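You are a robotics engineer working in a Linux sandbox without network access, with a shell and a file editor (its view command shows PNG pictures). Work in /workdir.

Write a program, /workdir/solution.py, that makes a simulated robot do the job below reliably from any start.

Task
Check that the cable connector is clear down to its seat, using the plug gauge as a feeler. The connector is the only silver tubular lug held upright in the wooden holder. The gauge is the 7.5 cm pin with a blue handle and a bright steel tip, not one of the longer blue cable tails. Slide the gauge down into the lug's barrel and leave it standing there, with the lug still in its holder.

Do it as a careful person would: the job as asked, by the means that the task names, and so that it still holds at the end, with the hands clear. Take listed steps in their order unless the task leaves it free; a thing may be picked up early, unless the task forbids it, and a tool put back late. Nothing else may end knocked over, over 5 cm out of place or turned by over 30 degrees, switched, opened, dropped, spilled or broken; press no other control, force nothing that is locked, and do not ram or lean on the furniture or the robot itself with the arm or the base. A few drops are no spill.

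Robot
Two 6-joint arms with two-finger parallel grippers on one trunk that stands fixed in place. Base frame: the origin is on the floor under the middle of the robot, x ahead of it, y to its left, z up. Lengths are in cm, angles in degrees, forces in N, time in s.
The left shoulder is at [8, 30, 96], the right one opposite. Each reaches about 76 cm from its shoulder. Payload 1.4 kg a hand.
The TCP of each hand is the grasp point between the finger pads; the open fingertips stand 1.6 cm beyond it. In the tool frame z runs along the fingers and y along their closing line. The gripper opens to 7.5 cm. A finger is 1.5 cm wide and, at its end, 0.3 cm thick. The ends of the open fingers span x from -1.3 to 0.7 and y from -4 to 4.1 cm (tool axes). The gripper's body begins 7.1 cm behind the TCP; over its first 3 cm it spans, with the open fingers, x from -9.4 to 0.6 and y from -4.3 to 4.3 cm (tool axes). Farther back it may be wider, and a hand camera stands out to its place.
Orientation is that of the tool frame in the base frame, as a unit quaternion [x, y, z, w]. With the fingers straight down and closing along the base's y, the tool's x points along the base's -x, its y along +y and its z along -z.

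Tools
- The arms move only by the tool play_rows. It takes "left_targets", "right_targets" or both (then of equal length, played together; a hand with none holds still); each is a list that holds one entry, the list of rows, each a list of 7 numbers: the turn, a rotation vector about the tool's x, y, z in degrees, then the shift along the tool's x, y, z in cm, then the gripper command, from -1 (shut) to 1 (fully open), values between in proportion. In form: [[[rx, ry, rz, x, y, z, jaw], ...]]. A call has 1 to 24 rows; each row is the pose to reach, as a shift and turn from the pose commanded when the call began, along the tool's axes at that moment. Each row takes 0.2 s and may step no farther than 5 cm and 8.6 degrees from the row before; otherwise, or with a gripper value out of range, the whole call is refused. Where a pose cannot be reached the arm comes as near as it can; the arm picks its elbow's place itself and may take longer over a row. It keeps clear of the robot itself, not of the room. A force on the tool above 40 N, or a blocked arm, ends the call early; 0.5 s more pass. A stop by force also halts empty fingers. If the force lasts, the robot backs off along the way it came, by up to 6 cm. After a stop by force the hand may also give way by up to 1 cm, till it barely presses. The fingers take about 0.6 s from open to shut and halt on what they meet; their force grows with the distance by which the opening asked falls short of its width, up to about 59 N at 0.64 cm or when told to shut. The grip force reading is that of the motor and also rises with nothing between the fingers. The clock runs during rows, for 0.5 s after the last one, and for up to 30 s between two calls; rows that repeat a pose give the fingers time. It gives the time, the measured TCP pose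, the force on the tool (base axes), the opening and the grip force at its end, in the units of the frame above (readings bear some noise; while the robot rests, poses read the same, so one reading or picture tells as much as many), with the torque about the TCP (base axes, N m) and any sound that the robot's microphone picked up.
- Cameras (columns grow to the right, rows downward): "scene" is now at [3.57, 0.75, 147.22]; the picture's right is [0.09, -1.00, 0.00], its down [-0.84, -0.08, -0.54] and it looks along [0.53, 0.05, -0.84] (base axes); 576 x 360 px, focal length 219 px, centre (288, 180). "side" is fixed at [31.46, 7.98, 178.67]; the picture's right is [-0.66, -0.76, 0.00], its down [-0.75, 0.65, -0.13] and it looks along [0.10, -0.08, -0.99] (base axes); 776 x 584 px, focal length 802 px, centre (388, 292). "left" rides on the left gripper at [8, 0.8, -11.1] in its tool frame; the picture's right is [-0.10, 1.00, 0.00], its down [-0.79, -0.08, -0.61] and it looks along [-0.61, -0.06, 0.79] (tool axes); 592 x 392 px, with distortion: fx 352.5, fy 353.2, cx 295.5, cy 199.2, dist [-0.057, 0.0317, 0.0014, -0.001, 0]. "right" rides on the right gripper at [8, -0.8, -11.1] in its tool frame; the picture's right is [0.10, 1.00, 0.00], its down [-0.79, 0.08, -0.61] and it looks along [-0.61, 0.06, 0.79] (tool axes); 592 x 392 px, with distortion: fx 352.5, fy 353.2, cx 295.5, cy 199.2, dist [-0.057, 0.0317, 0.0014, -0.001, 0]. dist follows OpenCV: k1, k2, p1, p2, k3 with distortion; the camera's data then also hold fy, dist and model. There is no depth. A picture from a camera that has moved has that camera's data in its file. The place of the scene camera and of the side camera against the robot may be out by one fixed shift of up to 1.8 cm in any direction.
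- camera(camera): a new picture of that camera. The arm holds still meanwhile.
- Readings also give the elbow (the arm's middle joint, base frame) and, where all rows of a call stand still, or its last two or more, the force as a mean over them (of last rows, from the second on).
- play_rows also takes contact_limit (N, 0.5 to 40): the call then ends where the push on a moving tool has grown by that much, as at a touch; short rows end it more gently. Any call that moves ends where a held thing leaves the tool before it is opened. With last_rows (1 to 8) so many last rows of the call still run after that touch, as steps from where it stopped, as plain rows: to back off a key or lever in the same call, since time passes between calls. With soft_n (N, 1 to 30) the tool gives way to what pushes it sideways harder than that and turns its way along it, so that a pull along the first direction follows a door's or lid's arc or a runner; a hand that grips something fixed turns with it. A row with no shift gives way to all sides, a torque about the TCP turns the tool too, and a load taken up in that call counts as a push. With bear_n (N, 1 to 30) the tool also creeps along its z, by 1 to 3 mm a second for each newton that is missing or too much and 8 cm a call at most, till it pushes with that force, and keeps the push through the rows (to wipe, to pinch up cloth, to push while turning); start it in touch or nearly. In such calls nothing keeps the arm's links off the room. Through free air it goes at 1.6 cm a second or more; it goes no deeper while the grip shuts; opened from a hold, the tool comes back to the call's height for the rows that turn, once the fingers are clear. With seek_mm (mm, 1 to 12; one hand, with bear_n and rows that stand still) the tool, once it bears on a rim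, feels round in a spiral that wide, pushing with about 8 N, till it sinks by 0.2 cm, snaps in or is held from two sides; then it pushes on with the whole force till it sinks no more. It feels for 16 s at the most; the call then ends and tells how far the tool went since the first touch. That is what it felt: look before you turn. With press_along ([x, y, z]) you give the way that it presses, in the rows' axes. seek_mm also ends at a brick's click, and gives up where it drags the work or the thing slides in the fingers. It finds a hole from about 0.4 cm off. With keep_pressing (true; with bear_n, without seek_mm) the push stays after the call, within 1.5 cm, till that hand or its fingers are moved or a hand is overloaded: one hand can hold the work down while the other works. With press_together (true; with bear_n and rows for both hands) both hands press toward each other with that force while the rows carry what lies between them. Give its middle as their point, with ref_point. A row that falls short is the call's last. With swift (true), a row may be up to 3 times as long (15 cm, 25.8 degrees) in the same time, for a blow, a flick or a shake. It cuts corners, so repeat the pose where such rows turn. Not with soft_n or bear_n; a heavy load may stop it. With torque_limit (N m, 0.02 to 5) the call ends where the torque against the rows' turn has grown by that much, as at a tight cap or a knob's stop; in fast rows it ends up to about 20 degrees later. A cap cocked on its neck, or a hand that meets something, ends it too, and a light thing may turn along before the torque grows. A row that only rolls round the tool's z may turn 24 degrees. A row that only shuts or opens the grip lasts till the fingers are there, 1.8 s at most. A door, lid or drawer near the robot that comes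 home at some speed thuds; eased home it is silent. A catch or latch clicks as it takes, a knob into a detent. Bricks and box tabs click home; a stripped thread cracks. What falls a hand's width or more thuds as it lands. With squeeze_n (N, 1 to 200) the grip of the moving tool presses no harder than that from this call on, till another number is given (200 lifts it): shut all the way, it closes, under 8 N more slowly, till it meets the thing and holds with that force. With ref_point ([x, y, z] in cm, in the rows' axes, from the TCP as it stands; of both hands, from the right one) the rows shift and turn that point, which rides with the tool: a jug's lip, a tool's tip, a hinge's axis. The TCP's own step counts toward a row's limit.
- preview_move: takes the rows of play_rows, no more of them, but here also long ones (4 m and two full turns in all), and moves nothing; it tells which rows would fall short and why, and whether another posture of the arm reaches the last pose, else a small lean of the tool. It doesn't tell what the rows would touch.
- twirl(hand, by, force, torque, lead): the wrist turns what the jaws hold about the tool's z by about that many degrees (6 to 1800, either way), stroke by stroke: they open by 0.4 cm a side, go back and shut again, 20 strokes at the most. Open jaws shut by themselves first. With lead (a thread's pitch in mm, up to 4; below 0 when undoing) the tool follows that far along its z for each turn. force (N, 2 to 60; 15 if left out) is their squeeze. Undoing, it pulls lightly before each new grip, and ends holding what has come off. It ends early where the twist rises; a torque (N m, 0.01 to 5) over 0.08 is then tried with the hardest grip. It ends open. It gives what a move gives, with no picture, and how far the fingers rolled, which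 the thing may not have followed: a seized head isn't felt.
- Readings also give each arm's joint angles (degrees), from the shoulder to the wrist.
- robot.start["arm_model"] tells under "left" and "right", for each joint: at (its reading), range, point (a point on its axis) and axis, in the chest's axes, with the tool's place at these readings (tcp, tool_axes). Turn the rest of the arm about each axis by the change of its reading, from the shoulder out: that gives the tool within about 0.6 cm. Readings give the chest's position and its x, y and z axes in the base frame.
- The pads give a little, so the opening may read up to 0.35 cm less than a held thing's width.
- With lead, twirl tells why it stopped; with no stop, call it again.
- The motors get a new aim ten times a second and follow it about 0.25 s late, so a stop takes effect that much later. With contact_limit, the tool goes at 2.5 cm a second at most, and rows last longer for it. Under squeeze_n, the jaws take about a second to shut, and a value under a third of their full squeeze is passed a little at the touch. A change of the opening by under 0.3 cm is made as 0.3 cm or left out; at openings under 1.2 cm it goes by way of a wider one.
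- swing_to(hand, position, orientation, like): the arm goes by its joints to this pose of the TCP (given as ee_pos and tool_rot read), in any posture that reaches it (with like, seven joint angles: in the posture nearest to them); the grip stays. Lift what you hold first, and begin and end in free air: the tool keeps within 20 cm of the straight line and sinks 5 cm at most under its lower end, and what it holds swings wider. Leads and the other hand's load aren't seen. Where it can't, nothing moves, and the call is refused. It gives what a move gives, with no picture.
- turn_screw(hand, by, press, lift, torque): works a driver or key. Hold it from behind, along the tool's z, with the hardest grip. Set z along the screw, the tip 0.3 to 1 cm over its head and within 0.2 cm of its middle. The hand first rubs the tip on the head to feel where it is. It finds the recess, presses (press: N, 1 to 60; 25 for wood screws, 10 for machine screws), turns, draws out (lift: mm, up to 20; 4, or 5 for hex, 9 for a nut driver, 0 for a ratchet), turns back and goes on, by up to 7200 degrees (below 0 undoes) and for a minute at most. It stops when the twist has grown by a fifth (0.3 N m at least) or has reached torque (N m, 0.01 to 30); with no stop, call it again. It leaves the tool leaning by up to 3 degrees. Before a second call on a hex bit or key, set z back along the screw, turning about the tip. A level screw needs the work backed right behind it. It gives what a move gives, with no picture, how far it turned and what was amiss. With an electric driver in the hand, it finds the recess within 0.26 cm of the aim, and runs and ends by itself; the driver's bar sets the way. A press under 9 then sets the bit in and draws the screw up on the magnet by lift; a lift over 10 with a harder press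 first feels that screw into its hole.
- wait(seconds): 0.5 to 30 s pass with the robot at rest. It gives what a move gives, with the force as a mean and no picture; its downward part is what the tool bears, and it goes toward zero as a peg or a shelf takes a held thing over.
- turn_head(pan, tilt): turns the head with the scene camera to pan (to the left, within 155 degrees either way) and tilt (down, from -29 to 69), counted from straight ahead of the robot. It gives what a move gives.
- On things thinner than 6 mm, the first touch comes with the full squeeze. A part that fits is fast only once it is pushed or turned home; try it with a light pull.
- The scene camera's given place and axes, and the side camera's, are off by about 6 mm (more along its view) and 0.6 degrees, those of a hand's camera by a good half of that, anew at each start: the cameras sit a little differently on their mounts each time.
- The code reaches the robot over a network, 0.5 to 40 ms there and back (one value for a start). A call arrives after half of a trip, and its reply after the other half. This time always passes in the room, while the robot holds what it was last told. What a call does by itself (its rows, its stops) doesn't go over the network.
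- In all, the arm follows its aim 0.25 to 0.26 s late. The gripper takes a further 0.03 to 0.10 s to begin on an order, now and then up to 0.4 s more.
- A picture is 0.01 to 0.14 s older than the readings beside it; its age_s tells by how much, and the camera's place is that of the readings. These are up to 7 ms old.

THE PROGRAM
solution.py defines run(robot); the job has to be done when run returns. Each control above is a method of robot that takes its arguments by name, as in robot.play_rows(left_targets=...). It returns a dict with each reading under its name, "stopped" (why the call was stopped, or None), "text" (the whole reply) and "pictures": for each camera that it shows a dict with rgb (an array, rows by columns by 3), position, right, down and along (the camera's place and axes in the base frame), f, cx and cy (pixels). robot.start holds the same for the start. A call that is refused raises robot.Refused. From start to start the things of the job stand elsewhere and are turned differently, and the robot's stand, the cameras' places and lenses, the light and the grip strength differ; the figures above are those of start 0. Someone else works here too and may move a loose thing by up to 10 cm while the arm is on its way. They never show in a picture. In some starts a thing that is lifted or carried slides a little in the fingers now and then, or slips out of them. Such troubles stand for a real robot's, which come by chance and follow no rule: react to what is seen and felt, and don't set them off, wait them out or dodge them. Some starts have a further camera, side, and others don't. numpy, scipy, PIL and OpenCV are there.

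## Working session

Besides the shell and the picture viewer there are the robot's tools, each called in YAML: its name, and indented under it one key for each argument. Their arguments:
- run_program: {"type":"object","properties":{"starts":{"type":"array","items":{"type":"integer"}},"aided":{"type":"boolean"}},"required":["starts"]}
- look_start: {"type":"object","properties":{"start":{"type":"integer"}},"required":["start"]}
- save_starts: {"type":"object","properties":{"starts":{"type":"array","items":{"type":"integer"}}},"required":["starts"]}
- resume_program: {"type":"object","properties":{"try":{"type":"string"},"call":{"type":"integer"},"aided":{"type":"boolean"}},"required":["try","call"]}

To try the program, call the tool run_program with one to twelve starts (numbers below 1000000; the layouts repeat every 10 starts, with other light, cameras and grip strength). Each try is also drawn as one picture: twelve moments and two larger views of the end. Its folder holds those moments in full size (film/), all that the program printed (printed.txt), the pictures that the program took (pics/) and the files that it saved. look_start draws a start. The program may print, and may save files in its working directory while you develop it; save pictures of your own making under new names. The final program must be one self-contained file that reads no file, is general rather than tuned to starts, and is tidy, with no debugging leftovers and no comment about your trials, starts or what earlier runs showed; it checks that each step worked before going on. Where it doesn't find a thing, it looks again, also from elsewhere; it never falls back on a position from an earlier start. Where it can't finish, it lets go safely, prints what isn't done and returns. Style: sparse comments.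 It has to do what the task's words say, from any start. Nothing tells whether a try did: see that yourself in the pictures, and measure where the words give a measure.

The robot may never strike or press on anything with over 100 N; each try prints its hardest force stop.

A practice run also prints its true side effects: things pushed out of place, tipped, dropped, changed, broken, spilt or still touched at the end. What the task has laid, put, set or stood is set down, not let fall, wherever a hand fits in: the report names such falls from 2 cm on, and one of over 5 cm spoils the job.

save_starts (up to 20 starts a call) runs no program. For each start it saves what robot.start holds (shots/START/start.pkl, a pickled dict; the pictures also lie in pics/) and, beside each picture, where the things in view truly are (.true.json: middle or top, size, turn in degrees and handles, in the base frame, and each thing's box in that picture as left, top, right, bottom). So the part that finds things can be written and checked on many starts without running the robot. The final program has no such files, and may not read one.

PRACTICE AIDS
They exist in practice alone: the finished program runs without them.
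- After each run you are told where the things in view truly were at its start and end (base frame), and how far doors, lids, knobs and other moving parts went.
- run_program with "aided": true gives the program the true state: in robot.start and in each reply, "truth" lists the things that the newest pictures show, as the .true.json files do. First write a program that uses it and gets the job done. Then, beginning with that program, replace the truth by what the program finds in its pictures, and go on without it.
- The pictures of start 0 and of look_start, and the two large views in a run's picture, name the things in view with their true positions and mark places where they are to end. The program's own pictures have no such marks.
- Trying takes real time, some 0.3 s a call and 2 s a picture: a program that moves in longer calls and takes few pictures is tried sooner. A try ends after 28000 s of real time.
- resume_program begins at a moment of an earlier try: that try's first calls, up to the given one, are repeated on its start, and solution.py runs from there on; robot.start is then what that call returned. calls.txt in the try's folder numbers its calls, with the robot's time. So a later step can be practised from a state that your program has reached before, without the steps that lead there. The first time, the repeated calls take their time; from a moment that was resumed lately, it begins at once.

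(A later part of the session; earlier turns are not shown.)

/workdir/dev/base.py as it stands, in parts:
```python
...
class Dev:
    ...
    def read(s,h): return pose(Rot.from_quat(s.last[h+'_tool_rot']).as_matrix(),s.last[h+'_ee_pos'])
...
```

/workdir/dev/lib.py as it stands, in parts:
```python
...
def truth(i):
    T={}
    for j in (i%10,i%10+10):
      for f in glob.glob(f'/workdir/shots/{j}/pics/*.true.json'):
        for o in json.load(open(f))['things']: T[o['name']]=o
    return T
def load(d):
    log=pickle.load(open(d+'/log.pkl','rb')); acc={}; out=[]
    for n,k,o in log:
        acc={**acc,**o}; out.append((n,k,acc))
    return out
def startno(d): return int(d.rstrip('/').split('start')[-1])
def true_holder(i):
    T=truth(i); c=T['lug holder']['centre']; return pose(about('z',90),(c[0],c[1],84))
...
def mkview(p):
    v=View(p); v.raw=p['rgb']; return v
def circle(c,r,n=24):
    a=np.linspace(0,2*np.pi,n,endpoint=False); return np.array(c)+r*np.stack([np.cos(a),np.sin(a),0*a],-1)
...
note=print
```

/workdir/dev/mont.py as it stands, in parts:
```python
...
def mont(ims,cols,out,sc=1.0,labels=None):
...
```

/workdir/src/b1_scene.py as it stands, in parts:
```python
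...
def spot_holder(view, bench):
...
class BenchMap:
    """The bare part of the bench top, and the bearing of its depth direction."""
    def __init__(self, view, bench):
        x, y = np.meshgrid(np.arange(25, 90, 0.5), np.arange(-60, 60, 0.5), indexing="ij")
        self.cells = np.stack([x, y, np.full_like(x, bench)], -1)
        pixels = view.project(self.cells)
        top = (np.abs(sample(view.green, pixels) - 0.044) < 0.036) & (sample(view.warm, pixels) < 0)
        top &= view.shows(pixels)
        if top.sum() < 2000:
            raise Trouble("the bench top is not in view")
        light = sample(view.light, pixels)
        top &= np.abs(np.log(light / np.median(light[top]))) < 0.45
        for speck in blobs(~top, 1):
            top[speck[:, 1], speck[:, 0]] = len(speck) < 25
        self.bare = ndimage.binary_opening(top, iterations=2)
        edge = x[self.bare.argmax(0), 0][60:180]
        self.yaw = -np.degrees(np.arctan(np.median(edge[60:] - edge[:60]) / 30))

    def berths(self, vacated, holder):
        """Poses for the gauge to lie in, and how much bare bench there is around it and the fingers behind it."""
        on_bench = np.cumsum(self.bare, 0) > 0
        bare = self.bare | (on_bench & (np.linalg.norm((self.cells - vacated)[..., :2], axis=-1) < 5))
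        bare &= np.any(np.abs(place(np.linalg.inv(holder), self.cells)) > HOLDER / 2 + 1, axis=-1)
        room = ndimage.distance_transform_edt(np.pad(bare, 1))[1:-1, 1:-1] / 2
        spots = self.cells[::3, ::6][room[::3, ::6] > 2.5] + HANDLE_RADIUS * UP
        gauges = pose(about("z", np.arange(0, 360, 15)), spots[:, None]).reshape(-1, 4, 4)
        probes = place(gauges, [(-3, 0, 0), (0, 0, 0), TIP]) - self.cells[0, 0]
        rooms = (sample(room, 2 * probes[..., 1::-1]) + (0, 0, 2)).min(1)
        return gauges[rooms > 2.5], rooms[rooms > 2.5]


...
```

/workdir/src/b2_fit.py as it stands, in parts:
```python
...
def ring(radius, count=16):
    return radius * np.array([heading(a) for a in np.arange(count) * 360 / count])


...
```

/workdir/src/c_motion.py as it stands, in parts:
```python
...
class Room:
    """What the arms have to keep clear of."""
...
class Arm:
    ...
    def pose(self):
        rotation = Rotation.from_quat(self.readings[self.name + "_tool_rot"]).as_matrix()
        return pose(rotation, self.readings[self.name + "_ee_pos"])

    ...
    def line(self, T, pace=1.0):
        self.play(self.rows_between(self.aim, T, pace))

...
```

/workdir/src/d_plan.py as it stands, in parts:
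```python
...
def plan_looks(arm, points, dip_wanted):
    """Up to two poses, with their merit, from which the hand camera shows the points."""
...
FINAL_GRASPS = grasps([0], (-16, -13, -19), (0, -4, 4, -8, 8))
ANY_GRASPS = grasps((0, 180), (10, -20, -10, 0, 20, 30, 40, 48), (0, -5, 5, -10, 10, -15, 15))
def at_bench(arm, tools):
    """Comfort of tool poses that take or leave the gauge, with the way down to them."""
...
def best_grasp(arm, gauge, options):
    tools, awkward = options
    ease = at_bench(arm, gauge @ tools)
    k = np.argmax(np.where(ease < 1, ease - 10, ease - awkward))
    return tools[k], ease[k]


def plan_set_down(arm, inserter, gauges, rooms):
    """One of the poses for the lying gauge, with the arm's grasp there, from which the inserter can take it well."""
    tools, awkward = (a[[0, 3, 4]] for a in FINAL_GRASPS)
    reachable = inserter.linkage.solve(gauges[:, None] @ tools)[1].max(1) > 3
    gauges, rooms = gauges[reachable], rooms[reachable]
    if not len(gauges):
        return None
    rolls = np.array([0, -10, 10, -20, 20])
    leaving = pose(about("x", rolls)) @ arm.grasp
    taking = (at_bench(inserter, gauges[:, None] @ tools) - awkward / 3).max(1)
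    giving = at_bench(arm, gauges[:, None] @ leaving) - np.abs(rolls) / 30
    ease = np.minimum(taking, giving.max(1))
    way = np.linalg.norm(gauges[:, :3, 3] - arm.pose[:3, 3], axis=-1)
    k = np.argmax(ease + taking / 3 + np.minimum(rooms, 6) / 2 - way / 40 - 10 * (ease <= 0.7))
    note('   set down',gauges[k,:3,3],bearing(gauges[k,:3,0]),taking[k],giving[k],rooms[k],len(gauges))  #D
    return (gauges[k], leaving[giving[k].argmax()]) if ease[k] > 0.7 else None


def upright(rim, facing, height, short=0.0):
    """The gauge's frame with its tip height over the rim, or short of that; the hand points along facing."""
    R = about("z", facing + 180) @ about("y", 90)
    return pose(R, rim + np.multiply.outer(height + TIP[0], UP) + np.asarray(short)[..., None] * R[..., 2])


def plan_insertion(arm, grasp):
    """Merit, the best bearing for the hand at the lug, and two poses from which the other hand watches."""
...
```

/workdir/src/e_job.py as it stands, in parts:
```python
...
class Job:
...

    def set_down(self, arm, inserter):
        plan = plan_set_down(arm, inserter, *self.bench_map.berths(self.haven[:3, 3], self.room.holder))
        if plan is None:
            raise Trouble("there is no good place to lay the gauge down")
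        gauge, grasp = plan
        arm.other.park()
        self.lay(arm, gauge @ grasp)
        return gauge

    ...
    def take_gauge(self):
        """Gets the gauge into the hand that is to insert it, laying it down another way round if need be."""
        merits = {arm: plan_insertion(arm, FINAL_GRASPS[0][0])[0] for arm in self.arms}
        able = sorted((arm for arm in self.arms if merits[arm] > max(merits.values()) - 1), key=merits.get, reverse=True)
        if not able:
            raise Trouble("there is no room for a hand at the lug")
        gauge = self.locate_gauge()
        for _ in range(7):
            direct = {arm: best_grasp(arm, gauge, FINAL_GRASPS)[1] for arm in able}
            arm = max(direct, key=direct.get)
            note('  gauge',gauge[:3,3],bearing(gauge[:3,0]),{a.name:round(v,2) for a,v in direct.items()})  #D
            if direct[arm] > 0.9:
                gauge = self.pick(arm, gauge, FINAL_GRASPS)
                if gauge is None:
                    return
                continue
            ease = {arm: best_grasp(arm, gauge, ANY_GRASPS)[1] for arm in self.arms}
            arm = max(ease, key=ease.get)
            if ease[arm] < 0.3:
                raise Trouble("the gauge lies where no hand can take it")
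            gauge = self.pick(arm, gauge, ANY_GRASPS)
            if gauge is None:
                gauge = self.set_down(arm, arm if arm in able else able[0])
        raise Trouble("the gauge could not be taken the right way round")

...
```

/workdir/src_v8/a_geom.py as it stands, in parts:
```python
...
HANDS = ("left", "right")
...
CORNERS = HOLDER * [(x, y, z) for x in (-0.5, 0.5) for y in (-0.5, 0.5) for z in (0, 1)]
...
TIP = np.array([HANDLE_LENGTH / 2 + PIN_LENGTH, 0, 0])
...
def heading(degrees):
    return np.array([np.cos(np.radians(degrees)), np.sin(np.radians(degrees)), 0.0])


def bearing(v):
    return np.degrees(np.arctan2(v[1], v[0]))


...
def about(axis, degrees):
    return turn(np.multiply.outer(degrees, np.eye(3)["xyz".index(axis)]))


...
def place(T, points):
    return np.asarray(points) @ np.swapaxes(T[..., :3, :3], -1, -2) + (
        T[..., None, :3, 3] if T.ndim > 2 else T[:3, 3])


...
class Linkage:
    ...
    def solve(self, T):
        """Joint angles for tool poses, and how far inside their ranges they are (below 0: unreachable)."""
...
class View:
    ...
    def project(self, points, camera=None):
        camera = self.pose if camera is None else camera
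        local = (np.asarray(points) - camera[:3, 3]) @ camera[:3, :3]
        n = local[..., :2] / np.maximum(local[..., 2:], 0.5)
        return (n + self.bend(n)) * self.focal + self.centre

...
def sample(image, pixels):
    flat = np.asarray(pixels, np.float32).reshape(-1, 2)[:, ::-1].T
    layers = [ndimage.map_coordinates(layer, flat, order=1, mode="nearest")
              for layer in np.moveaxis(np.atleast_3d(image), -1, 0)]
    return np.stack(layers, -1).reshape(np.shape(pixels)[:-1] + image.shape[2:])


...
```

run_program:
  starts: [11,12,15,18,19]
  aided: true

```text
start 11: the program ran to its end; ended at 163 s after 119 calls; force stops 0; side effects: none; picture: runs/015_start11/film.png
truly, at the start (base frame, cm): plug gauge middle [50.7, 19.9, 84.5], turned 94.0 degrees; first lug barrel top [47.0, 4.4, 88.7], turned 180.0 degrees; stripped tail middle [45.0, -15.6, 84.6], turned -90.0 degrees; stripped tail middle [50.0, -15.6, 84.6], turned -90.0 degrees; wire brush middle [50.0, 50.0, 86.0], turned -90.0 degrees; lug crimper pointer middle [63.0, 26.5, 91.5], turned to 0.0 degrees (shut 0.0, open 240.0); large aluminium cable lug middle [47.0, 4.4, 88.2], turned 180.0 degrees; lug holder middle [47.0, 1.4, 85.5], turned -180.0 degrees; sleeved joint middle [44.0, -60.0, 85.1], turned -90.0 degrees; sleeved joint middle [50.0, -60.0, 85.1], turned -90.0 degrees; sponge middle [72.0, -30.0, 85.6]; lug crimper release valve middle [59.4, 3.5, 91.4], turned to 90.0 degrees (shut 0.0, open 90.0); gland top drawer middle [56.9, 10.0, 66.3], slid to 0.0 (shut 0.0, open 36.0); lug crimper die middle [68.0, 9.8, 92.1], slid to 0.0 (shut 0.0, open 4.0); lug crimper pump lever middle [62.2, -3.5, 105.4], turned to -0.0 degrees (shut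 0.0, open 32.0); lug top drawer middle [56.9, 60.0, 66.3], slid to 0.0 (shut 0.0, open 36.0)
truly, at the end (base frame, cm): plug gauge middle [47.1, 4.3, 92.3], turned 21.0 degrees; first lug barrel top [47.1, 4.4, 88.7], turned 180.0 degrees; wire brush middle [50.0, 50.0, 86.0], turned -90.0 degrees; sleeved joint middle [44.0, -60.0, 85.1], turned -90.0 degrees; sleeved joint middle [50.0, -60.0, 85.1], turned -90.0 degrees; stripped tail middle [45.0, -15.6, 84.6], turned -90.0 degrees; stripped tail middle [50.0, -15.6, 84.6], turned -90.0 degrees; lug crimper pointer middle [63.0, 26.5, 91.5], turned to 0.0 degrees (shut 0.0, open 240.0); large aluminium cable lug middle [47.1, 4.4, 88.2], turned 180.0 degrees
truly, parts that move: lug crimper pointer turns from 0 (shut) to 240 (open) degrees: 0 at the start, 0 to 0 on the way, 0 at the end; lug crimper release valve turns from 0 (shut) to 90 (open) degrees: 90 at the start, 90 to 90 on the way, 90 at the end; gland top drawer slides from 0 (shut) to 360 (open) mm: 0 at the start, 0 to 0 on the way, 0 at the end; lug crimper die slides from 0 (shut) to 40 (open) mm: 0 at the start, 0 to 0 on the way, 0 at the end; lug crimper pump lever turns from 0 (shut) to 32 (open) degrees: -0 at the start, -0 to -0 on the way, -0 at the end; lug top drawer slides from 0 (shut) to 360 (open) mm: 0 at the start, 0 to 0 on the way, 0 at the end; cap cupboard left door turns from 0 (shut) to 105 (open) degrees: 0 at the start, 0 to 0 on the way, 0 at the end; gland second drawer slides from 0 (shut) to 360 (open) mm: 0 at the start, 0 to 0 on the way, 0 at the end
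The gauge stands in the lug's barrel, down at the seat.
['FAULT slide_b']

start 12: the program ran to its end; ended at 156 s after 113 calls; force stops 0; side effects: none; picture: runs/015_start12/film.png
truly, at the start (base frame, cm): plug gauge middle [52.7, 20.2, 84.5], turned 128.0 degrees; first lug barrel top [47.0, 7.5, 88.7], turned -180.0 degrees; stripped tail middle [45.0, -12.5, 84.6], turned -90.0 degrees; wire brush middle [50.0, 50.0, 86.0], turned -90.0 degrees; stripped tail middle [50.0, -12.5, 84.6], turned -90.0 degrees; large aluminium cable lug middle [47.0, 7.5, 88.2], turned -180.0 degrees; lug holder middle [47.0, 4.5, 85.5], turned -180.0 degrees; sleeved joint middle [44.0, -60.0, 85.1], turned -90.0 degrees; sleeved joint middle [50.0, -60.0, 85.1], turned -90.0 degrees; sponge middle [72.0, -30.0, 85.6]; lug crimper release valve middle [59.4, 3.5, 91.4], turned to 90.0 degrees (shut 0.0, open 90.0); gland top drawer middle [56.9, 10.0, 66.3], slid to 0.0 (shut 0.0, open 36.0); lug crimper die middle [68.0, 9.8, 92.1], slid to 0.0 (shut 0.0, open 4.0); lug crimper pump lever middle [62.2, -3.5, 105.4], turned to -0.0 degrees (shut 0.0, open 32.0); lug top drawer middle [56.9, 60.0, 66.3], slid to 0.0 (shut 0.0, open 36.0); cap cupboard left door middle [40.9, -32.6, 44.2], turned to 0.0 degrees (shut 0.0, open 105.0)
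truly, at the end (base frame, cm): plug gauge middle [47.0, 8.8, 92.2], turned -76.0 degrees; first lug barrel top [47.1, 7.9, 88.6], turned 180.0 degrees; wire brush middle [50.0, 50.0, 86.0], turned -90.0 degrees; sleeved joint middle [44.0, -60.0, 85.1], turned -90.0 degrees; sleeved joint middle [50.0, -60.0, 85.1], turned -90.0 degrees; stripped tail middle [45.0, -12.5, 84.6], turned -90.0 degrees; large aluminium cable lug middle [47.1, 7.9, 88.2], turned 180.0 degrees; stripped tail middle [50.0, -12.5, 84.6], turned -90.0 degrees; lug holder middle [47.0, 4.5, 85.5], turned 180.0 degrees
truly, parts that move: lug crimper release valve turns from 0 (shut) to 90 (open) degrees: 90 at the start, 90 to 90 on the way, 90 at the end; gland top drawer slides from 0 (shut) to 360 (open) mm: 0 at the start, 0 to 0 on the way, 0 at the end; lug crimper die slides from 0 (shut) to 40 (open) mm: 0 at the start, 0 to 0 on the way, 0 at the end; lug crimper pump lever turns from 0 (shut) to 32 (open) degrees: -0 at the start, -0 to -0 on the way, -0 at the end; lug top drawer slides from 0 (shut) to 360 (open) mm: 0 at the start, 0 to 0 on the way, 0 at the end; cap cupboard left door turns from 0 (shut) to 105 (open) degrees: 0 at the start, 0 to 0 on the way, 0 at the end; lug crimper pointer turns from 0 (shut) to 240 (open) degrees: 0 at the start, 0 to 0 on the way, 0 at the end; gland second drawer slides from 0 (shut) to 360 (open) mm: 0 at the start, 0 to 0 on the way, 0 at the end
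The gauge stands in the lug's barrel, down at the seat.
['FAULT slide_c']

start 15: the program ran to its end; ended at 176 s after 118 calls; force stops 0; side effects: none; picture: runs/015_start15/film.png
truly, at the start (base frame, cm): plug gauge middle [44.4, -5.4, 84.5], turned -91.0 degrees; first lug barrel top [53.4, -13.0, 88.7], turned -180.0 degrees; stripped tail middle [51.4, -33.0, 84.6], turned -90.0 degrees; wire brush middle [50.0, 40.0, 86.0], turned -90.0 degrees; stripped tail middle [56.4, -33.0, 84.6], turned -90.0 degrees; lug holder middle [53.4, -16.0, 85.5], turned -180.0 degrees; large aluminium cable lug middle [53.4, -13.0, 88.2], turned -180.0 degrees; lug crimper pointer middle [63.0, 16.5, 91.5], turned to 0.0 degrees (shut 0.0, open 240.0); lug crimper release valve middle [59.4, -6.5, 91.4], turned to 90.0 degrees (shut 0.0, open 90.0); lug crimper pump lever middle [62.2, -13.5, 105.4], turned to -0.0 degrees (shut 0.0, open 32.0); sponge middle [72.0, -40.0, 85.6]; lug top drawer middle [56.9, 50.0, 66.3], slid to 0.0 (shut 0.0, open 36.0); gland top drawer middle [56.9, 0.0, 66.3], slid to 0.0 (shut 0.0, open 36.0); lug crimper die middle [68.0, -0.2, 92.1], slid to 0.0 (shut 0.0, open 4.0)
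truly, at the end (base frame, cm): plug gauge middle [53.7, -12.9, 92.3], turned -153.0 degrees; first lug barrel top [53.5, -12.9, 88.7], turned -180.0 degrees; wire brush middle [50.0, 40.0, 86.0], turned -90.0 degrees; stripped tail middle [51.4, -33.0, 84.6], turned -90.0 degrees; stripped tail middle [56.4, -33.0, 84.6], turned -90.0 degrees; lug holder middle [53.4, -16.0, 85.5], turned 180.0 degrees; large aluminium cable lug middle [53.5, -12.9, 88.2], turned -180.0 degrees; sleeved joint middle [44.0, -70.0, 85.1], turned -90.0 degrees; sleeved joint middle [50.0, -70.0, 85.1], turned -90.0 degrees; lug crimper pump lever middle [62.2, -13.5, 105.4], turned to -0.0 degrees (shut 0.0, open 32.0); lug crimper pointer middle [63.0, 16.5, 91.5], turned to 0.0 degrees (shut 0.0, open 240.0); sponge middle [72.0, -40.0, 85.6]; lug crimper release valve middle [59.4, -6.5, 91.4], turned to 90.0 degrees (shut 0.0, open 90.0)
truly, parts that move: lug crimper pointer turns from 0 (shut) to 240 (open) degrees: 0 at the start, 0 to 0 on the way, 0 at the end; lug crimper release valve turns from 0 (shut) to 90 (open) degrees: 90 at the start, 90 to 90 on the way, 90 at the end; lug crimper pump lever turns from 0 (shut) to 32 (open) degrees: -0 at the start, -0 to -0 on the way, -0 at the end; lug top drawer slides from 0 (shut) to 360 (open) mm: 0 at the start, 0 to 0 on the way, 0 at the end; gland top drawer slides from 0 (shut) to 360 (open) mm: 0 at the start, 0 to 0 on the way, 0 at the end; lug crimper die slides from 0 (shut) to 40 (open) mm: 0 at the start, 0 to 0 on the way, 0 at the end; gland second drawer slides from 0 (shut) to 360 (open) mm: 0 at the start, 0 to 0 on the way, 0 at the end; cap cupboard left door turns from 0 (shut) to 105 (open) degrees: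 0 at the start, 0 to 0 on the way, 0 at the end
The gauge stands in the lug's barrel, down at the seat.
[]

start 18: the program ran to its end; ended at 222 s after 150 calls; force stops 0; side effects: none; picture: runs/015_start18/film.png
truly, at the start (base frame, cm): plug gauge middle [41.6, 21.5, 84.5], turned -73.0 degrees; first lug barrel top [47.0, 2.5, 88.7], turned -180.0 degrees; stripped tail middle [45.0, -17.5, 84.6], turned -90.0 degrees; wire brush middle [50.0, 45.0, 86.0], turned -90.0 degrees; stripped tail middle [50.0, -17.5, 84.6], turned -90.0 degrees; lug crimper pointer middle [63.0, 21.5, 91.5], turned to 0.0 degrees (shut 0.0, open 240.0); large aluminium cable lug middle [47.0, 2.5, 88.2], turned -180.0 degrees; lug holder middle [47.0, -0.5, 85.5], turned -180.0 degrees; sponge middle [72.0, -35.0, 85.6]; lug crimper release valve middle [59.4, -1.5, 91.4], turned to 90.0 degrees (shut 0.0, open 90.0); lug crimper pump lever middle [62.2, -8.5, 105.4], turned to -0.0 degrees (shut 0.0, open 32.0); sleeved joint middle [44.0, -65.0, 85.1], turned -90.0 degrees; sleeved joint middle [50.0, -65.0, 85.1], turned -90.0 degrees; lug crimper die middle [68.0, 4.8, 92.1], slid to 0.0 (shut 0.0, open 4.0); gland top drawer middle [56.9, 5.0, 66.3], slid to 0.0 (shut 0.0, open 36.0); lug top drawer middle [56.9, 55.0, 66.3], slid to 0.0 (shut 0.0, open 36.0)
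truly, at the end (base frame, cm): plug gauge middle [47.1, 2.4, 92.3], turned 87.0 degrees; first lug barrel top [47.0, 2.5, 88.7], turned -180.0 degrees; wire brush middle [50.0, 45.0, 86.0], turned -90.0 degrees; stripped tail middle [45.0, -17.5, 84.6], turned -90.0 degrees; sleeved joint middle [44.0, -65.0, 85.1], turned -90.0 degrees; stripped tail middle [50.0, -17.5, 84.6], turned -90.0 degrees; sleeved joint middle [50.0, -65.0, 85.1], turned -90.0 degrees; lug crimper pointer middle [63.0, 21.5, 91.5], turned to 0.0 degrees (shut 0.0, open 240.0); large aluminium cable lug middle [47.0, 2.5, 88.2], turned -180.0 degrees; lug crimper pump lever middle [62.2, -8.5, 105.4], turned to -0.0 degrees (shut 0.0, open 32.0); sponge middle [72.0, -35.0, 85.6]
truly, parts that move: lug crimper pointer turns from 0 (shut) to 240 (open) degrees: 0 at the start, 0 to 0 on the way, 0 at the end; lug crimper release valve turns from 0 (shut) to 90 (open) degrees: 90 at the start, 90 to 90 on the way, 90 at the end; lug crimper pump lever turns from 0 (shut) to 32 (open) degrees: -0 at the start, -0 to -0 on the way, -0 at the end; lug crimper die slides from 0 (shut) to 40 (open) mm: 0 at the start, 0 to 0 on the way, 0 at the end; gland top drawer slides from 0 (shut) to 360 (open) mm: 0 at the start, 0 to 0 on the way, 0 at the end; lug top drawer slides from 0 (shut) to 360 (open) mm: 0 at the start, 0 to 0 on the way, 0 at the end; cap cupboard left door turns from 0 (shut) to 105 (open) degrees: 0 at the start, 0 to 0 on the way, 0 at the end; gland second drawer slides from 0 (shut) to 360 (open) mm: 0 at the start, 0 to 0 on the way, 0 at the end
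The gauge stands in the lug's barrel, down at the seat.
['FAULT drop_end', 'TROUBLE the gauge has left the fingers']

start 19: the program ran to its end; ended at 152 s after 109 calls; force stops 0; side effects: none; picture: runs/015_start19/film.png
truly, at the start (base frame, cm): plug gauge middle [62.8, 4.4, 84.5], turned -176.0 degrees; first lug barrel top [62.0, -5.1, 88.7], turned -180.0 degrees; stripped tail middle [60.0, -25.1, 84.6], turned -90.0 degrees; stripped tail middle [65.0, -25.1, 84.6], turned -90.0 degrees; wire brush middle [65.0, 40.0, 86.0], turned -90.0 degrees; lug holder middle [62.0, -8.1, 85.5], turned -180.0 degrees; large aluminium cable lug middle [62.0, -5.1, 88.2], turned -180.0 degrees; lug crimper pointer middle [78.0, 16.5, 91.5], turned to 0.0 degrees (shut 0.0, open 240.0); lug crimper release valve middle [74.4, -6.5, 91.4], turned to 90.0 degrees (shut 0.0, open 90.0); lug top drawer middle [71.9, 50.0, 66.3], slid to 0.0 (shut 0.0, open 36.0); lug crimper pump lever middle [77.2, -13.5, 105.4], turned to -0.0 degrees (shut 0.0, open 32.0)
truly, at the end (base frame, cm): plug gauge middle [62.1, -6.3, 92.2], turned 82.0 degrees; first lug barrel top [62.1, -5.5, 88.6], turned 180.0 degrees; stripped tail middle [60.0, -25.1, 84.6], turned -90.0 degrees; wire brush middle [65.0, 40.0, 86.0], turned -90.0 degrees; stripped tail middle [65.0, -25.1, 84.6], turned -90.0 degrees; insulation strip middle [58.7, 71.0, 87.1], turned -90.0 degrees; sleeved joint middle [59.0, -70.0, 85.1], turned -90.0 degrees
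truly, parts that move: lug crimper pointer turns from 0 (shut) to 240 (open) degrees: 0 at the start, 0 to 0 on the way, 0 at the end; lug crimper release valve turns from 0 (shut) to 90 (open) degrees: 90 at the start, 90 to 90 on the way, 90 at the end; lug top drawer slides from 0 (shut) to 360 (open) mm: 0 at the start, 0 to 0 on the way, 0 at the end; lug crimper pump lever turns from 0 (shut) to 32 (open) degrees: -0 at the start, -0 to -0 on the way, -0 at the end; lug crimper die slides from 0 (shut) to 40 (open) mm: 0 at the start, 0 to 0 on the way, 0 at the end; gland top drawer slides from 0 (shut) to 360 (open) mm: 0 at the start, 0 to 0 on the way, 0 at the end; gland second drawer slides from 0 (shut) to 360 (open) mm: 0 at the start, 0 to 0 on the way, 0 at the end
The gauge stands in the lug's barrel, down at the seat.
[]
```

```bash
cd /workdir; grep -v "sink\|settle\|holder support\|watch off" runs/014_start14/notes.txt | cut -c1-170 | head -50; python - <<'E'
import pickle,numpy as np
L=pickle.load(open('/workdir/runs/014_start14/log.pkl','rb'))
last=None
for i,(n,k,o) in enumerate(L):
    T=o.get('truth')
    if not T: continue
    T=T['things'] if isinstance(T,dict) else T
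    t=[(x['centre'],x['yaw']) for x in T if x['name']=='stripped tail' and x['centre'][0]<52]
    if t and t!=last: print(i,n,list(k),t); last=t
E
```

```text
  overview (array([ 53.43, -21.45,  84.  ]), np.float64(89.93067169189453)) [52.06 -0.94 84.6 ] [ 56.8  -38.86  84.6 ] [ 51.72 -38.76  84.6 ]
   survey right [ 52.14 -19.29  83.99   0.44   0.  ]
   survey left [ 51.76 -19.67  84.38   1.49   0.08]
   insertion left 9.7 -50.0 1.83 [20. 70.] [26. 26.] [32. 32.] [2.26 2.89] [2.76 3.92]
   insertion right 10.25 80.0 1.83 [-80. -10.] [20. 20.] [32. 32.] [2.46 2.32] [6.7  1.68]
    blob [51.    0.89 84.57] 4.1 1.66 [0.69 0.03] 0.97 True True [51.06  0.84 84.5 ]
  gauge [50.82  0.94 84.59] -143.77 {'right': np.float64(-5.25), 'left': np.float64(-2.0)}
    blob [50.65  1.57 84.57] 4.78 1.21 [0.79 0.06] 0.89 True True [50.56  1.49 84.64]
   hover sees [50.56  1.49 84.64] -148.86 tool [50.19  0.3  88.9 ]
    blob [50.64  1.43 84.57] 4.77 1.14 [0.86 0.03] 0.88 True True [50.59  1.41 84.58]
   hover sees [50.59  1.41 84.58] -149.44 tool [49.81  1.1  88.56]
   width 1.02 z 86.16
   set down [ 48.12 -47.59  84.57] 60.0 2.01 [  0.71   1.97  -8.32   1.25 -10.84] 5.7 369
  gauge [ 48.12 -47.59  84.57] 60.0 {'right': np.float64(2.01), 'left': np.float64(-2.0)}
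    blob [ 48.31 -47.09  84.57] 4.04 1.11 [0.89 0.14] 0.96 True True [ 48.32 -47.06  84.79]
   hover sees [ 48.32 -47.06  84.79] 59.95 tool [ 47.43 -48.54  88.85]
    blob [ 48.42 -46.87  84.57] 4.04 1.11 [0.88 0.11] 0.97 True True [ 48.43 -46.85  84.78]
   hover sees [ 48.43 -46.85  84.78] 59.95 tool [ 47.77 -48.23  88.85]
   width 1.05 z 85.96
FAULT slide_b
   insertion right 8.95 60.0 1.4 [-80. -10.] [20. 20.] [32. 32.] [2.46 2.43] [6.7  1.68]
    track [0.86 0.63] [0.07 0.09]
   rim [ 2.97 -0.02  7.74] [0.46 0.87]
   tip [-3.84  1.67  0.89] lean [ 5.88 -3.76] tool [ 48.86 -21.92  99.13]
    track [0.57 0.63] [0.97 0.9 ]
   tip [-1.88  0.78  0.91] lean [1.09 1.5 ] tool [ 50.09 -19.45  99.35]
    track [0.48 0.58] [0.8  0.86]
   rim [ 2.93 -0.16  7.69] [0.5  0.88]
   tip [-1.82  0.75  1.26] lean [1.15 1.21] tool [ 50.2  -19.46  99.69]
    track [0.48 0.74] [1.14 1.12]
   rim [ 2.96 -0.06  7.71] [0.87 0.45]
   tip [-0.21 -0.12  1.15] lean [0.25 0.46] tool [ 51.03 -17.65  99.6 ]
    track [0.77 0.55] [0.54 0.55]
   tip [0.03 0.04 0.89] lean [0.35 0.94] tool [ 50.9  -17.42  99.38]
    track [0.58 0.79] [0.3 0.3]
   tip [ 0.24 -0.24 -3.08] lean [ 1.17 -0.7 ] tool [ 51.   -17.43  95.32]
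    track [0.94 0.9 ] [0.45 0.44]
   tip [ 0.21 -0.34 -3.12] lean [0.91 0.74] tool [ 48.43 -22.24  95.66]
0 start [] [([50.0, -36.4, 84.6], -90.0)]
41 play_rows ['right_targets'] [([50.0, -36.4, 84.6], -93.0)]
64 play_rows ['right_targets'] [([49.9, -36.3, 84.6], -94.0)]
65 play_rows ['right_targets'] [([49.8, -36.3, 84.6], -96.0)]
```

View /workdir/runs/014_start14/film.png

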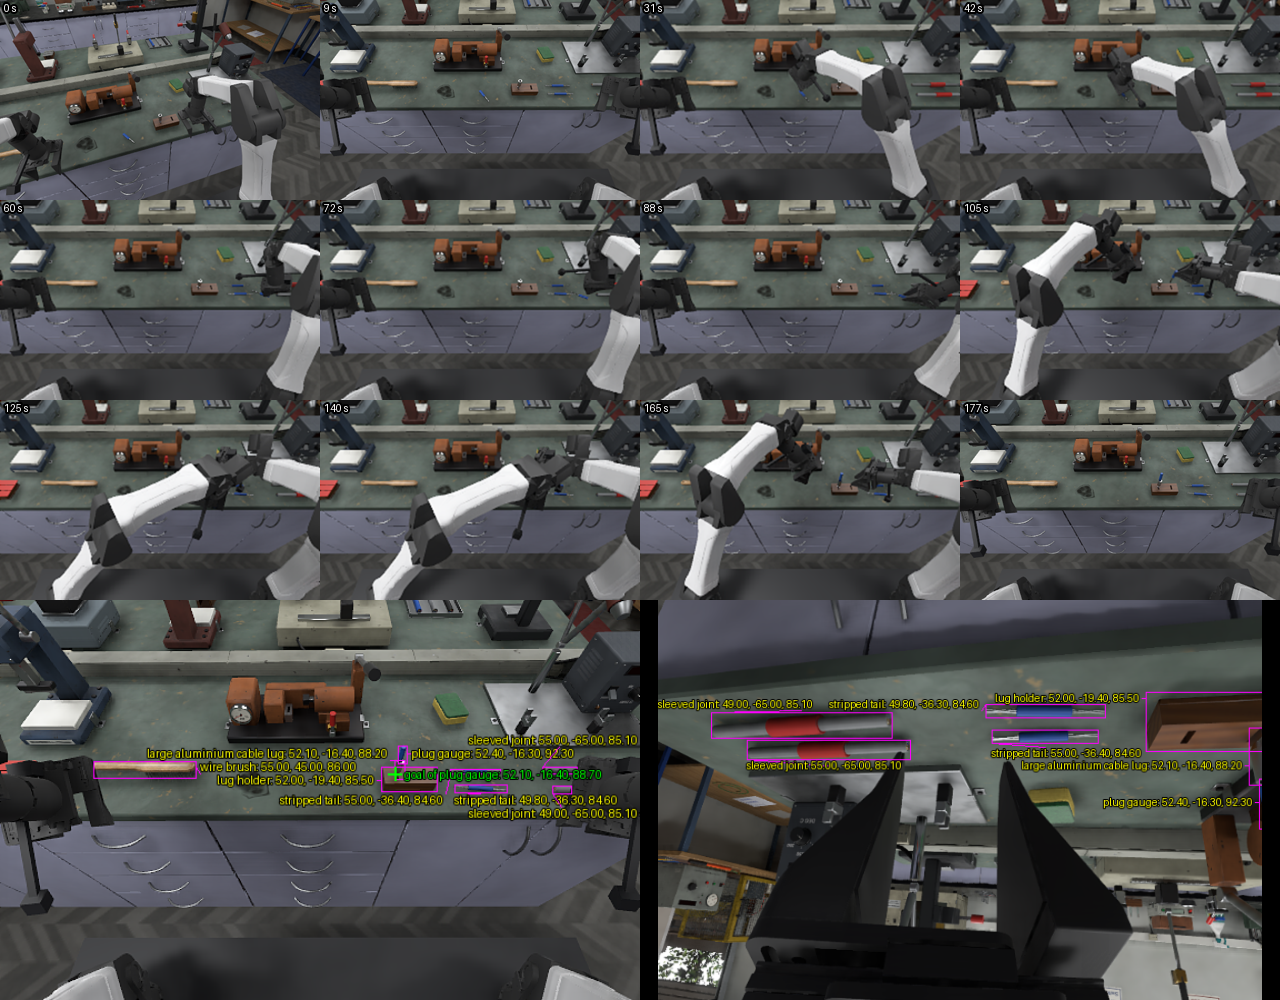

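```bash
cd /workdir; python - <<'E'
def sub(f,a,b):
    s=open(f).read(); assert s.count(a)==1,(f,a,s.count(a)); open(f,'w').write(s.replace(a,b))
sub('src/b1_scene.py','''        self.bare = ndimage.binary_opening(top, iterations=2)
''','''        self.bare, self.blue = ndimage.binary_opening(top, iterations=2), sample(view.blue, pixels) > 0.09
''')
sub('src/b1_scene.py','''        bare = self.bare | (on_bench & (np.linalg.norm((self.cells - vacated)[..., :2], axis=-1) < 5))
''','''        freed = on_bench & (np.linalg.norm((self.cells - vacated)[..., :2], axis=-1) < 5)
        tails = ndimage.binary_dilation(self.blue & on_bench & ~freed, iterations=8)  # their bare ends hardly show
        bare = (self.bare | freed) & ~tails
''')
s=open('src/d_plan.py').read()
i=s.index('def plan_set_down('); j=s.index('def upright(')
s=s[:i]+'''def plan_set_down(arm, inserters, gauges, rooms):
    """One of the poses for the lying gauge, with the arm's grasp there, from which an inserter can take it well."""
    tools, awkward = (a[[0, 3, 4]] for a in FINAL_GRASPS)
    rolls = np.array([0, -10, 10, -20, 20])
    leaving = pose(about("x", rolls)) @ arm.grasp
    plans = []
    for inserter in inserters:
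        reachable = inserter.linkage.solve(gauges[:, None] @ tools)[1].max(1) > 3
        reachable &= arm.linkage.solve(gauges[:, None] @ leaving)[1].max(1) > 2
        if not reachable.any():
            continue
        places = gauges[reachable]
        taking = (at_bench(inserter, places[:, None] @ tools) - awkward / 3).max(1)
        giving = at_bench(arm, places[:, None] @ leaving) - np.abs(rolls) / 30
        ease = np.minimum(taking, giving.max(1))
        way = sum(np.linalg.norm(places[:, :3, 3] - T[:3, 3], axis=-1) for T in (arm.pose, arm.room.holder))
        merit = ease + taking / 3 + np.minimum(rooms[reachable], 6) / 2 - way / 50
        k = np.argmax(merit - 100 * (ease <= 0.7))
        note('   set down',inserter.name,places[k,:3,3],bearing(places[k,:3,0]),taking[k],giving[k],rooms[reachable][k],merit[k],len(places))  #D
        if ease[k] > 0.7:
            plans.append((merit[k], places[k], leaving[giving[k].argmax()]))
    return max(plans, key=lambda plan: plan[0])[1:] if plans else None


'''+s[j:]
open('src/d_plan.py','w').write(s)
sub('src/e_job.py','''    def set_down(self, arm, inserter):
        plan = plan_set_down(arm, inserter, ''','''    def set_down(self, arm, inserters):
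        plan = plan_set_down(arm, inserters, ''')
sub('src/e_job.py','self.set_down(arm, arm if arm in able else able[0])','self.set_down(arm, able)')
sub('src/e_job.py','''        able = sorted((arm for arm in self.arms if merits[arm] > max(merits.values()) - 1), key=merits.get, reverse=True)
''','''        able = [arm for arm in self.arms if merits[arm] > max(merits.values()) - 1]
''')
E
cat > dev/t22.py <<'E'
exec(open('/workdir/dev/lib.py').read())
import time
ims=[]
for d in sorted(glob.glob('/workdir/runs/014_start*')):
    i=startno(d); L=load(d); s=L[0][2]; T=truth(i); room=Room()
    arms={h:Arm(None,h,dict(s),room) for h in HANDS}; arms['left'].other,arms['right'].other=arms['right'],arms['left']
    sc=[o for n,k,o in L if n=='camera' and k['camera']=='scene'][0]['pictures']['scene']; v=mkview(sc)
    rough=spot_holder(v,84); M=BenchMap(v,84)
    room.holder=true_holder(i); room.crimper=pose(position=(*T['lug crimper release valve']['centre'][:2],84))
    sh=room.holder[:3,3]-rough[:3,3]; M.cells+=sh
    g=T['plug gauge']; G=pose(about('z',g['yaw']),np.array(g['centre'])-1.8*heading(g['yaw']))
    _n=note; note=lambda *a:None
    merits={a:plan_insertion(a,FINAL_GRASPS[0][0])[0] for a in arms.values()}; note=_n
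    able=[a for a in merits if merits[a]>max(merits.values())-1]
    arm=max(arms.values(),key=lambda a:best_grasp(a,G,ANY_GRASPS)[1]); arm.grasp=best_grasp(arm,G,ANY_GRASPS)[0]; arm.opening=0
    tool=G@arm.grasp; arm.readings[arm.name+'_ee_pos']=tool[:3,3]
    print('layout',i,arm.name,G[:3,3]); t=time.process_time()
    plan=plan_set_down(arm,able,*M.berths(tool[:3,3],room.holder)); print('   time',round(time.process_time()-t,1))
    im=np.ascontiguousarray(v.raw[...,::-1]); im=cv2.resize(im,None,fx=3,fy=3,interpolation=cv2.INTER_CUBIC)
    if plan:
        a,b=(v.project(place(plan[0],p)-sh)*3+1 for p in ((-1.95,0,0),TIP))
        cv2.line(im,tuple(np.int32(a)),tuple(np.int32(b)),(0,255,255),2); cv2.circle(im,tuple(np.int32(a)),4,(0,0,255),-1)
    c=np.int32(v.project(np.array([T['lug crimper release valve']['centre'][0]-10,0,84]))*3)
    ims.append(im[c[1]-110:c[1]+70,c[0]-480:c[0]+480])
mont(ims,2,'/workdir/dev/m1.png',0.8)
E
python dev/t22.py
```

```text
layout 10 left [49.19 13.95 84.5 ]
   set down left [48.26 10.7  84.57] -105.00000000000001 2.0108474615206973 [ 2.85 -6.82  2.22 -9.55  1.49] 4.965411846728088 4.768655207921334 360
   set down right [46.76 10.7  84.57] 105.00000000000001 0.43729998448677415 [ 2.85  2.22  1.48  1.49 -6.42] 4.0 2.1690747581228655 6
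   time 0.2
layout 11 left [50.83 18.1  84.5 ]
   set down left [43.92 34.77 84.57] 105.00000000000001 2.0108474615206893 [2.71 2.03 2.38 1.26 0.5 ] 5.5 4.409388615982641 526
   set down right [54.42 -4.23 84.57] 89.99999999999999 0.47520038532201336 [-2.   -2.33 -2.33 -1.14 -4.29] 2.692582403567252 -0.28177205424494567 4
   time 0.3
layout 12 left [53.81 18.78 84.5 ]
   set down left [43.66 31.63 84.57] -105.00000000000001 2.0108474615207053 [2.77 2.15 2.15 0.09 1.42] 5.0 4.319878068487234 393
   set down right [40.66 -1.37 84.57] 105.00000000000001 0.2512581292790525 [-0.04  0.52 -1.59  0.34 -1.73] 2.9154759474226504 1.1332252744889688 4
   time 0.2
layout 13 left [46.62  2.47 84.5 ]
   set down left [48.36  4.1  84.57] 45.00000000000001 1.9761432062163564 [-0.93  2.22 -6.63  1.49 -9.38] 6.063890337832515 4.918898711902307 562
   set down right [43.86  4.1  84.57] 105.00000000000001 1.8447990694563898 [ 2.85  2.22  1.81  1.49 -5.45] 4.943759806746086 4.2084251307627785 106
   time 0.3
layout 14 left [50.41  0.68 84.5 ]
   set down left [49.07  2.05 84.57] -105.00000000000001 2.0108474615206893 [ 2.37  0.96  1.59 -5.72  0.74] 6.18465843842649 5.210459659213682 428
   set down right [47.57  8.05 84.57] 105.00000000000001 1.456917246643035 [-4.22  2.38 -6.72  2.05 -9.34] 5.0 3.730230199980002 27
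   time 0.2
layout 15 right [44.43 -3.6  84.5 ]
   set down left [44.96 -3.22 84.57] -105.00000000000001 2.0108474615206893 [ 2.85 -0.58  2.22 -5.26  1.49] 7.0 5.345705583529697 97
   time 0.1
layout 16 left [43.84  4.03 84.5 ]
   set down left [45.78  5.46 84.57] -105.00000000000001 2.0108474615206973 [ -0.11  -8.07   1.68 -10.58   0.96] 7.810915087558708 4.832029234650571 630
   set down right [42.78  8.46 84.57] 105.00000000000001 1.569818657644248 [2.77 2.15 2.15 1.42 1.42] 5.5 4.231207221471519 119
   time 0.4
layout 17 left [46.98 16.29 84.5 ]
   set down left [47.56 11.96 84.57] 45.00000000000001 2.0108474615206973 [ 2.65  2.22 -1.57  1.49 -7.9 ] 7.43391935713039 5.121032153648514 891
   time 0.4
layout 18 left [41.07 23.22 84.5 ]
   set down left [42.7  32.   84.57] 105.00000000000001 2.0108474615207053 [ 2.85  2.22  2.22  1.49 -1.86] 4.5 4.093701471491444 434
   set down right [45.7  11.   84.57] -15.000000000000002 0.9034074885130001 [ 1.22  1.29  0.39  1.17 -0.68] 4.356987539607325 2.891341553183845 5
   time 0.2
layout 19 left [64.6   4.53 84.5 ]
   set down left [58.27 22.64 84.57] -90.00000000000001 1.4569172466430271 [-3.69 -6.47  0.82 -9.07  0.22] 5.020084551339894 2.8175376065914532 52
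   time 0.1
```

View /workdir/dev/m1.png

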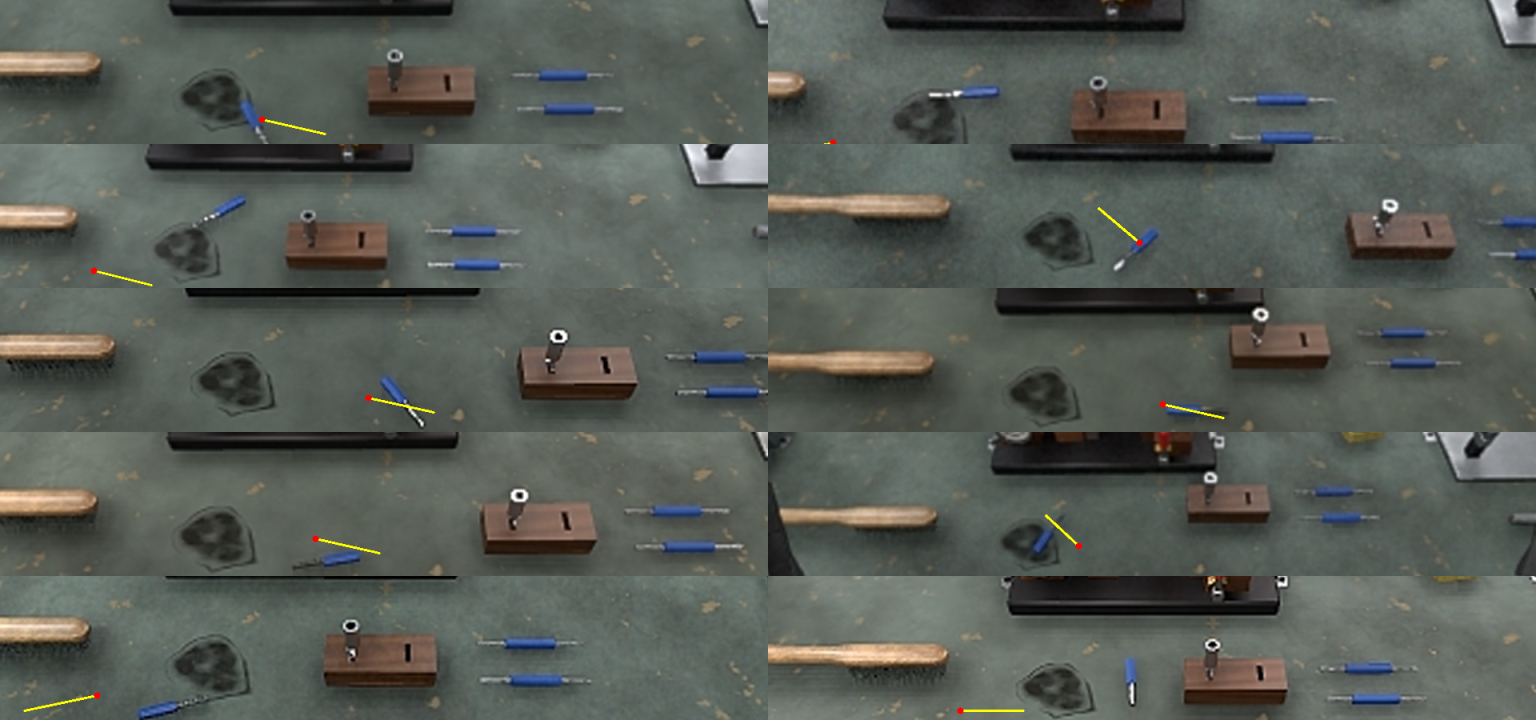

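```bash
cd /workdir; cat > dev/t23.py <<'E'
exec(open('/workdir/dev/lib.py').read())
import time
note=lambda *a:None
s=pickle.load(open(f'/workdir/shots/0/start.pkl','rb'))
def bench_map(dx,dy,H,g):
    M=BenchMap.__new__(BenchMap)
    x, y = np.meshgrid(np.arange(25, 90, 0.5), np.arange(-60, 60, 0.5), indexing="ij")
    M.cells=np.stack([x,y,np.full_like(x,84)],-1); X,Y=x-dx,y-dy
    b=(X>38)&(X<80)&~((X>58)&(Y>-11)&(Y<28))&~((np.abs(X-51)<3.5)&(Y>31))&(np.hypot(X-47,Y-20)>3.5)&(np.hypot(x-g[0],y-g[1])>2.5)
    M.blue=(np.abs(y-H[1]+17)<3)&((np.abs(x-H[0]+2)<0.8)|(np.abs(x-H[0]-3)<0.8))
    M.bare=b&~M.blue; return M
def one(seed):
    r=np.random.default_rng(seed)
    dx=r.choice([0,0,5,10,15]); dy=r.choice([-10,-5,0,5,10]); room=Room()
    H=np.array([dx+r.choice([47,47,53.3]),dy+r.uniform(-24,0),84])
    if H[0]-dx>50: H[1]=dy+r.uniform(-14,-8)
    while 1:
        c=np.array([dx+r.uniform(41,53),dy+r.uniform(-3,22),84.57])
        if c[1]-H[1]>10.5: break
    yaw=r.uniform(-180,180); G=pose(about('z',yaw),c-1.8*heading(yaw))
    R=dict(s); arms={h:Arm(None,h,R,room) for h in HANDS}; arms['left'].other,arms['right'].other=arms['right'],arms['left']
    room.holder=pose(about('z',90),H); room.crimper=pose(position=(59.4+dx,-1.5+dy,84))
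    looks=[len(plan_looks(a,place(room.holder,CORNERS),42)) for a in arms.values()],[len(plan_looks(a,G[:3,3]+ring(4,6),55)) for a in arms.values()]
    merits={a:plan_insertion(a,FINAL_GRASPS[0][0])[0] for a in arms.values()}
    able=[a for a in merits if merits[a]>max(merits.values())-1]
    res='ok'
    if not sum(looks[0]) or not sum(looks[1]): res='NOLOOK'
    elif not able: res='NOINSERT'
    elif max(best_grasp(a,G,FINAL_GRASPS)[1] for a in able)>0.9: res='direct'
    else:
        arm=max(arms.values(),key=lambda a:best_grasp(a,G,ANY_GRASPS)[1]); arm.grasp,e=best_grasp(arm,G,ANY_GRASPS); arm.opening=0
        tool=G@arm.grasp; R[arm.name+'_ee_pos']=tool[:3,3]
        if e<0.3: res='NOGRASP %.1f'%e
        else:
            plan=plan_set_down(arm,able,*bench_map(dx,dy,H,G[:3,3]).berths(tool[:3,3],room.holder))
            if plan is None: res='NOBERTH '+arm.name
            else:
                arm.grasp=None; res='regrasp' if max(best_grasp(a,plan[0],FINAL_GRASPS)[1] for a in able)>0.9 else 'WEAKBERTH'
    return seed,res,dx,dy,H[:2],c[:2],round(yaw),np.array(list(merits.values())),looks
if __name__=='__main__':
    from multiprocessing import Pool
    from collections import Counter
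    with Pool(2) as p: R=p.map(one,range(int(sys.argv[1])))
    print(Counter((int(r[2]),r[1].split()[0]) for r in R))
    for r in sorted(R,key=lambda r:(r[1][:6],r[2])):
        if r[1][0].isupper(): print(*r)
E
time python dev/t23.py 300
```

```text
Counter({(0, 'regrasp'): 80, (5, 'regrasp'): 48, (10, 'regrasp'): 48, (15, 'regrasp'): 34, (0, 'direct'): 26, (5, 'direct'): 19, (15, 'NOINSERT'): 16, (10, 'direct'): 7, (10, 'NOINSERT'): 5, (15, 'direct'): 5, (15, 'NOGRASP'): 4, (15, 'NOBERTH'): 3, (10, 'NOBERTH'): 2, (5, 'NOBERTH'): 1, (5, 'NOINSERT'): 1, (10, 'NOGRASP'): 1})
63 NOBERTH right 5 0 [ 58.3  -10.97] [48.4   1.31] -48 [8.83 7.41] ([2, 2], [2, 2])
140 NOBERTH left 10 5 [63.3  -7.66] [58.26 15.97] -11 [-inf 9.58] ([2, 2], [2, 2])
193 NOBERTH left 10 0 [ 63.3  -13.21] [51.79 10.66] -6 [-inf 9.17] ([2, 2], [2, 2])
13 NOBERTH left 15 10 [68.3  -2.43] [56.93 30.66] 41 [-inf 7.43] ([2, 2], [2, 0])
55 NOBERTH left 15 10 [68.3  -2.62] [61.91 25.83] 74 [-inf 7.67] ([2, 2], [2, 0])
271 NOBERTH left 15 5 [68.3 -7.5] [58.31 14.76] -68 [-inf  7.3] ([1, 2], [2, 2])
285 NOGRASP -0.2 10 -10 [ 57.   -10.92] [60.46  1.63] 83 [10.23  9.68] ([2, 2], [2, 2])
15 NOGRASP -0.5 15 5 [68.3  -8.73] [62.86  5.66] 79 [-inf 7.88] ([1, 2], [2, 2])
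80 NOGRASP -2.0 15 5 [ 62.   -18.12] [63.14 16.64] -99 [9.36 -inf] ([1, 2], [2, 1])
132 NOGRASP -0.2 15 -10 [ 62.   -16.12] [66.59  7.9 ] 40 [9.44 9.06] ([2, 2], [2, 2])
169 NOGRASP -2.0 15 0 [ 62.   -12.95] [64.5  2. ] -106 [9.51 9.45] ([2, 2], [2, 2])
279 NOINSERT 5 -10 [ 52.   -31.57] [48.13 -8.29] -65 [-inf -inf] ([0, 2], [2, 2])
12 NOINSERT 10 -5 [ 63.3  -17.92] [55.2  -2.24] 61 [-inf -inf] ([1, 2], [2, 2])
85 NOINSERT 10 -10 [ 63.3  -21.13] [61.56  6.83] -97 [-inf -inf] ([0, 2], [2, 2])
152 NOINSERT 10 -5 [ 57.   -27.81] [57.46  5.55] 104 [-inf -inf] ([0, 2], [2, 2])
167 NOINSERT 10 -10 [ 63.3  -23.07] [60.56 -3.57] -46 [-inf -inf] ([0, 2], [2, 2])
171 NOINSERT 10 -10 [ 63.3  -22.37] [60.86  0.73] -39 [-inf -inf] ([0, 2], [2, 2])
18 NOINSERT 15 -5 [ 62.   -22.26] [56.99 16.24] 23 [-inf -inf] ([0, 2], [2, 2])
20 NOINSERT 15 -5 [ 62.   -26.08] [62.27  2.23] -154 [-inf -inf] ([0, 2], [2, 2])
26 NOINSERT 15 0 [ 62.   -22.38] [64.55 17.33] 17 [-inf -inf] ([0, 2], [2, 1])
29 NOINSERT 15 -10 [ 62.   -21.54] [59.18 -9.77] -173 [-inf -inf] ([0, 2], [2, 2])
32 NOINSERT 15 -10 [ 68.3  -22.06] [64.24 11.31] 168 [-inf -inf] ([0, 2], [2, 1])
45 NOINSERT 15 0 [68.3  -9.13] [62.12 16.48] 107 [-inf -inf] ([1, 2], [2, 1])
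73 NOINSERT 15 0 [68.3  -8.09] [66.12 15.08] -151 [-inf -inf] ([1, 2], [2, 0])
99 NOINSERT 15 0 [68.3  -8.17] [63.38 11.21] -77 [-inf -inf] ([1, 2], [2, 1])
136 NOINSERT 15 -10 [ 62.  -31.2] [60.46  7.9 ] 2 [-inf -inf] ([0, 2], [2, 2])
143 NOINSERT 15 0 [ 68.3  -10.07] [64.49 19.05] -41 [-inf -inf] ([1, 2], [2, 0])
156 NOINSERT 15 -10 [ 62.   -31.66] [56.88 -6.61] 92 [-inf -inf] ([0, 2], [2, 2])
173 NOINSERT 15 -10 [ 68.3  -21.05] [60.05  2.84] 106 [-inf -inf] ([0, 2], [2, 2])
244 NOINSERT 15 -10 [ 62.   -25.86] [63.86 -6.82] -169 [-inf -inf] ([0, 2], [2, 2])
252 NOINSERT 15 0 [ 68.3  -10.57] [61.35 10.97] 95 [-inf -inf] ([1, 2], [2, 2])
263 NOINSERT 15 -5 [ 62.   -27.18] [63.08  0.07] -124 [-inf -inf] ([0, 2], [2, 2])
269 NOINSERT 15 -5 [ 62.   -23.21] [66.59 -4.98] 130 [-inf -inf] ([0, 2], [1, 2])
real	1m25.263s
user	2m36.791s
sys	0m4.782s
```

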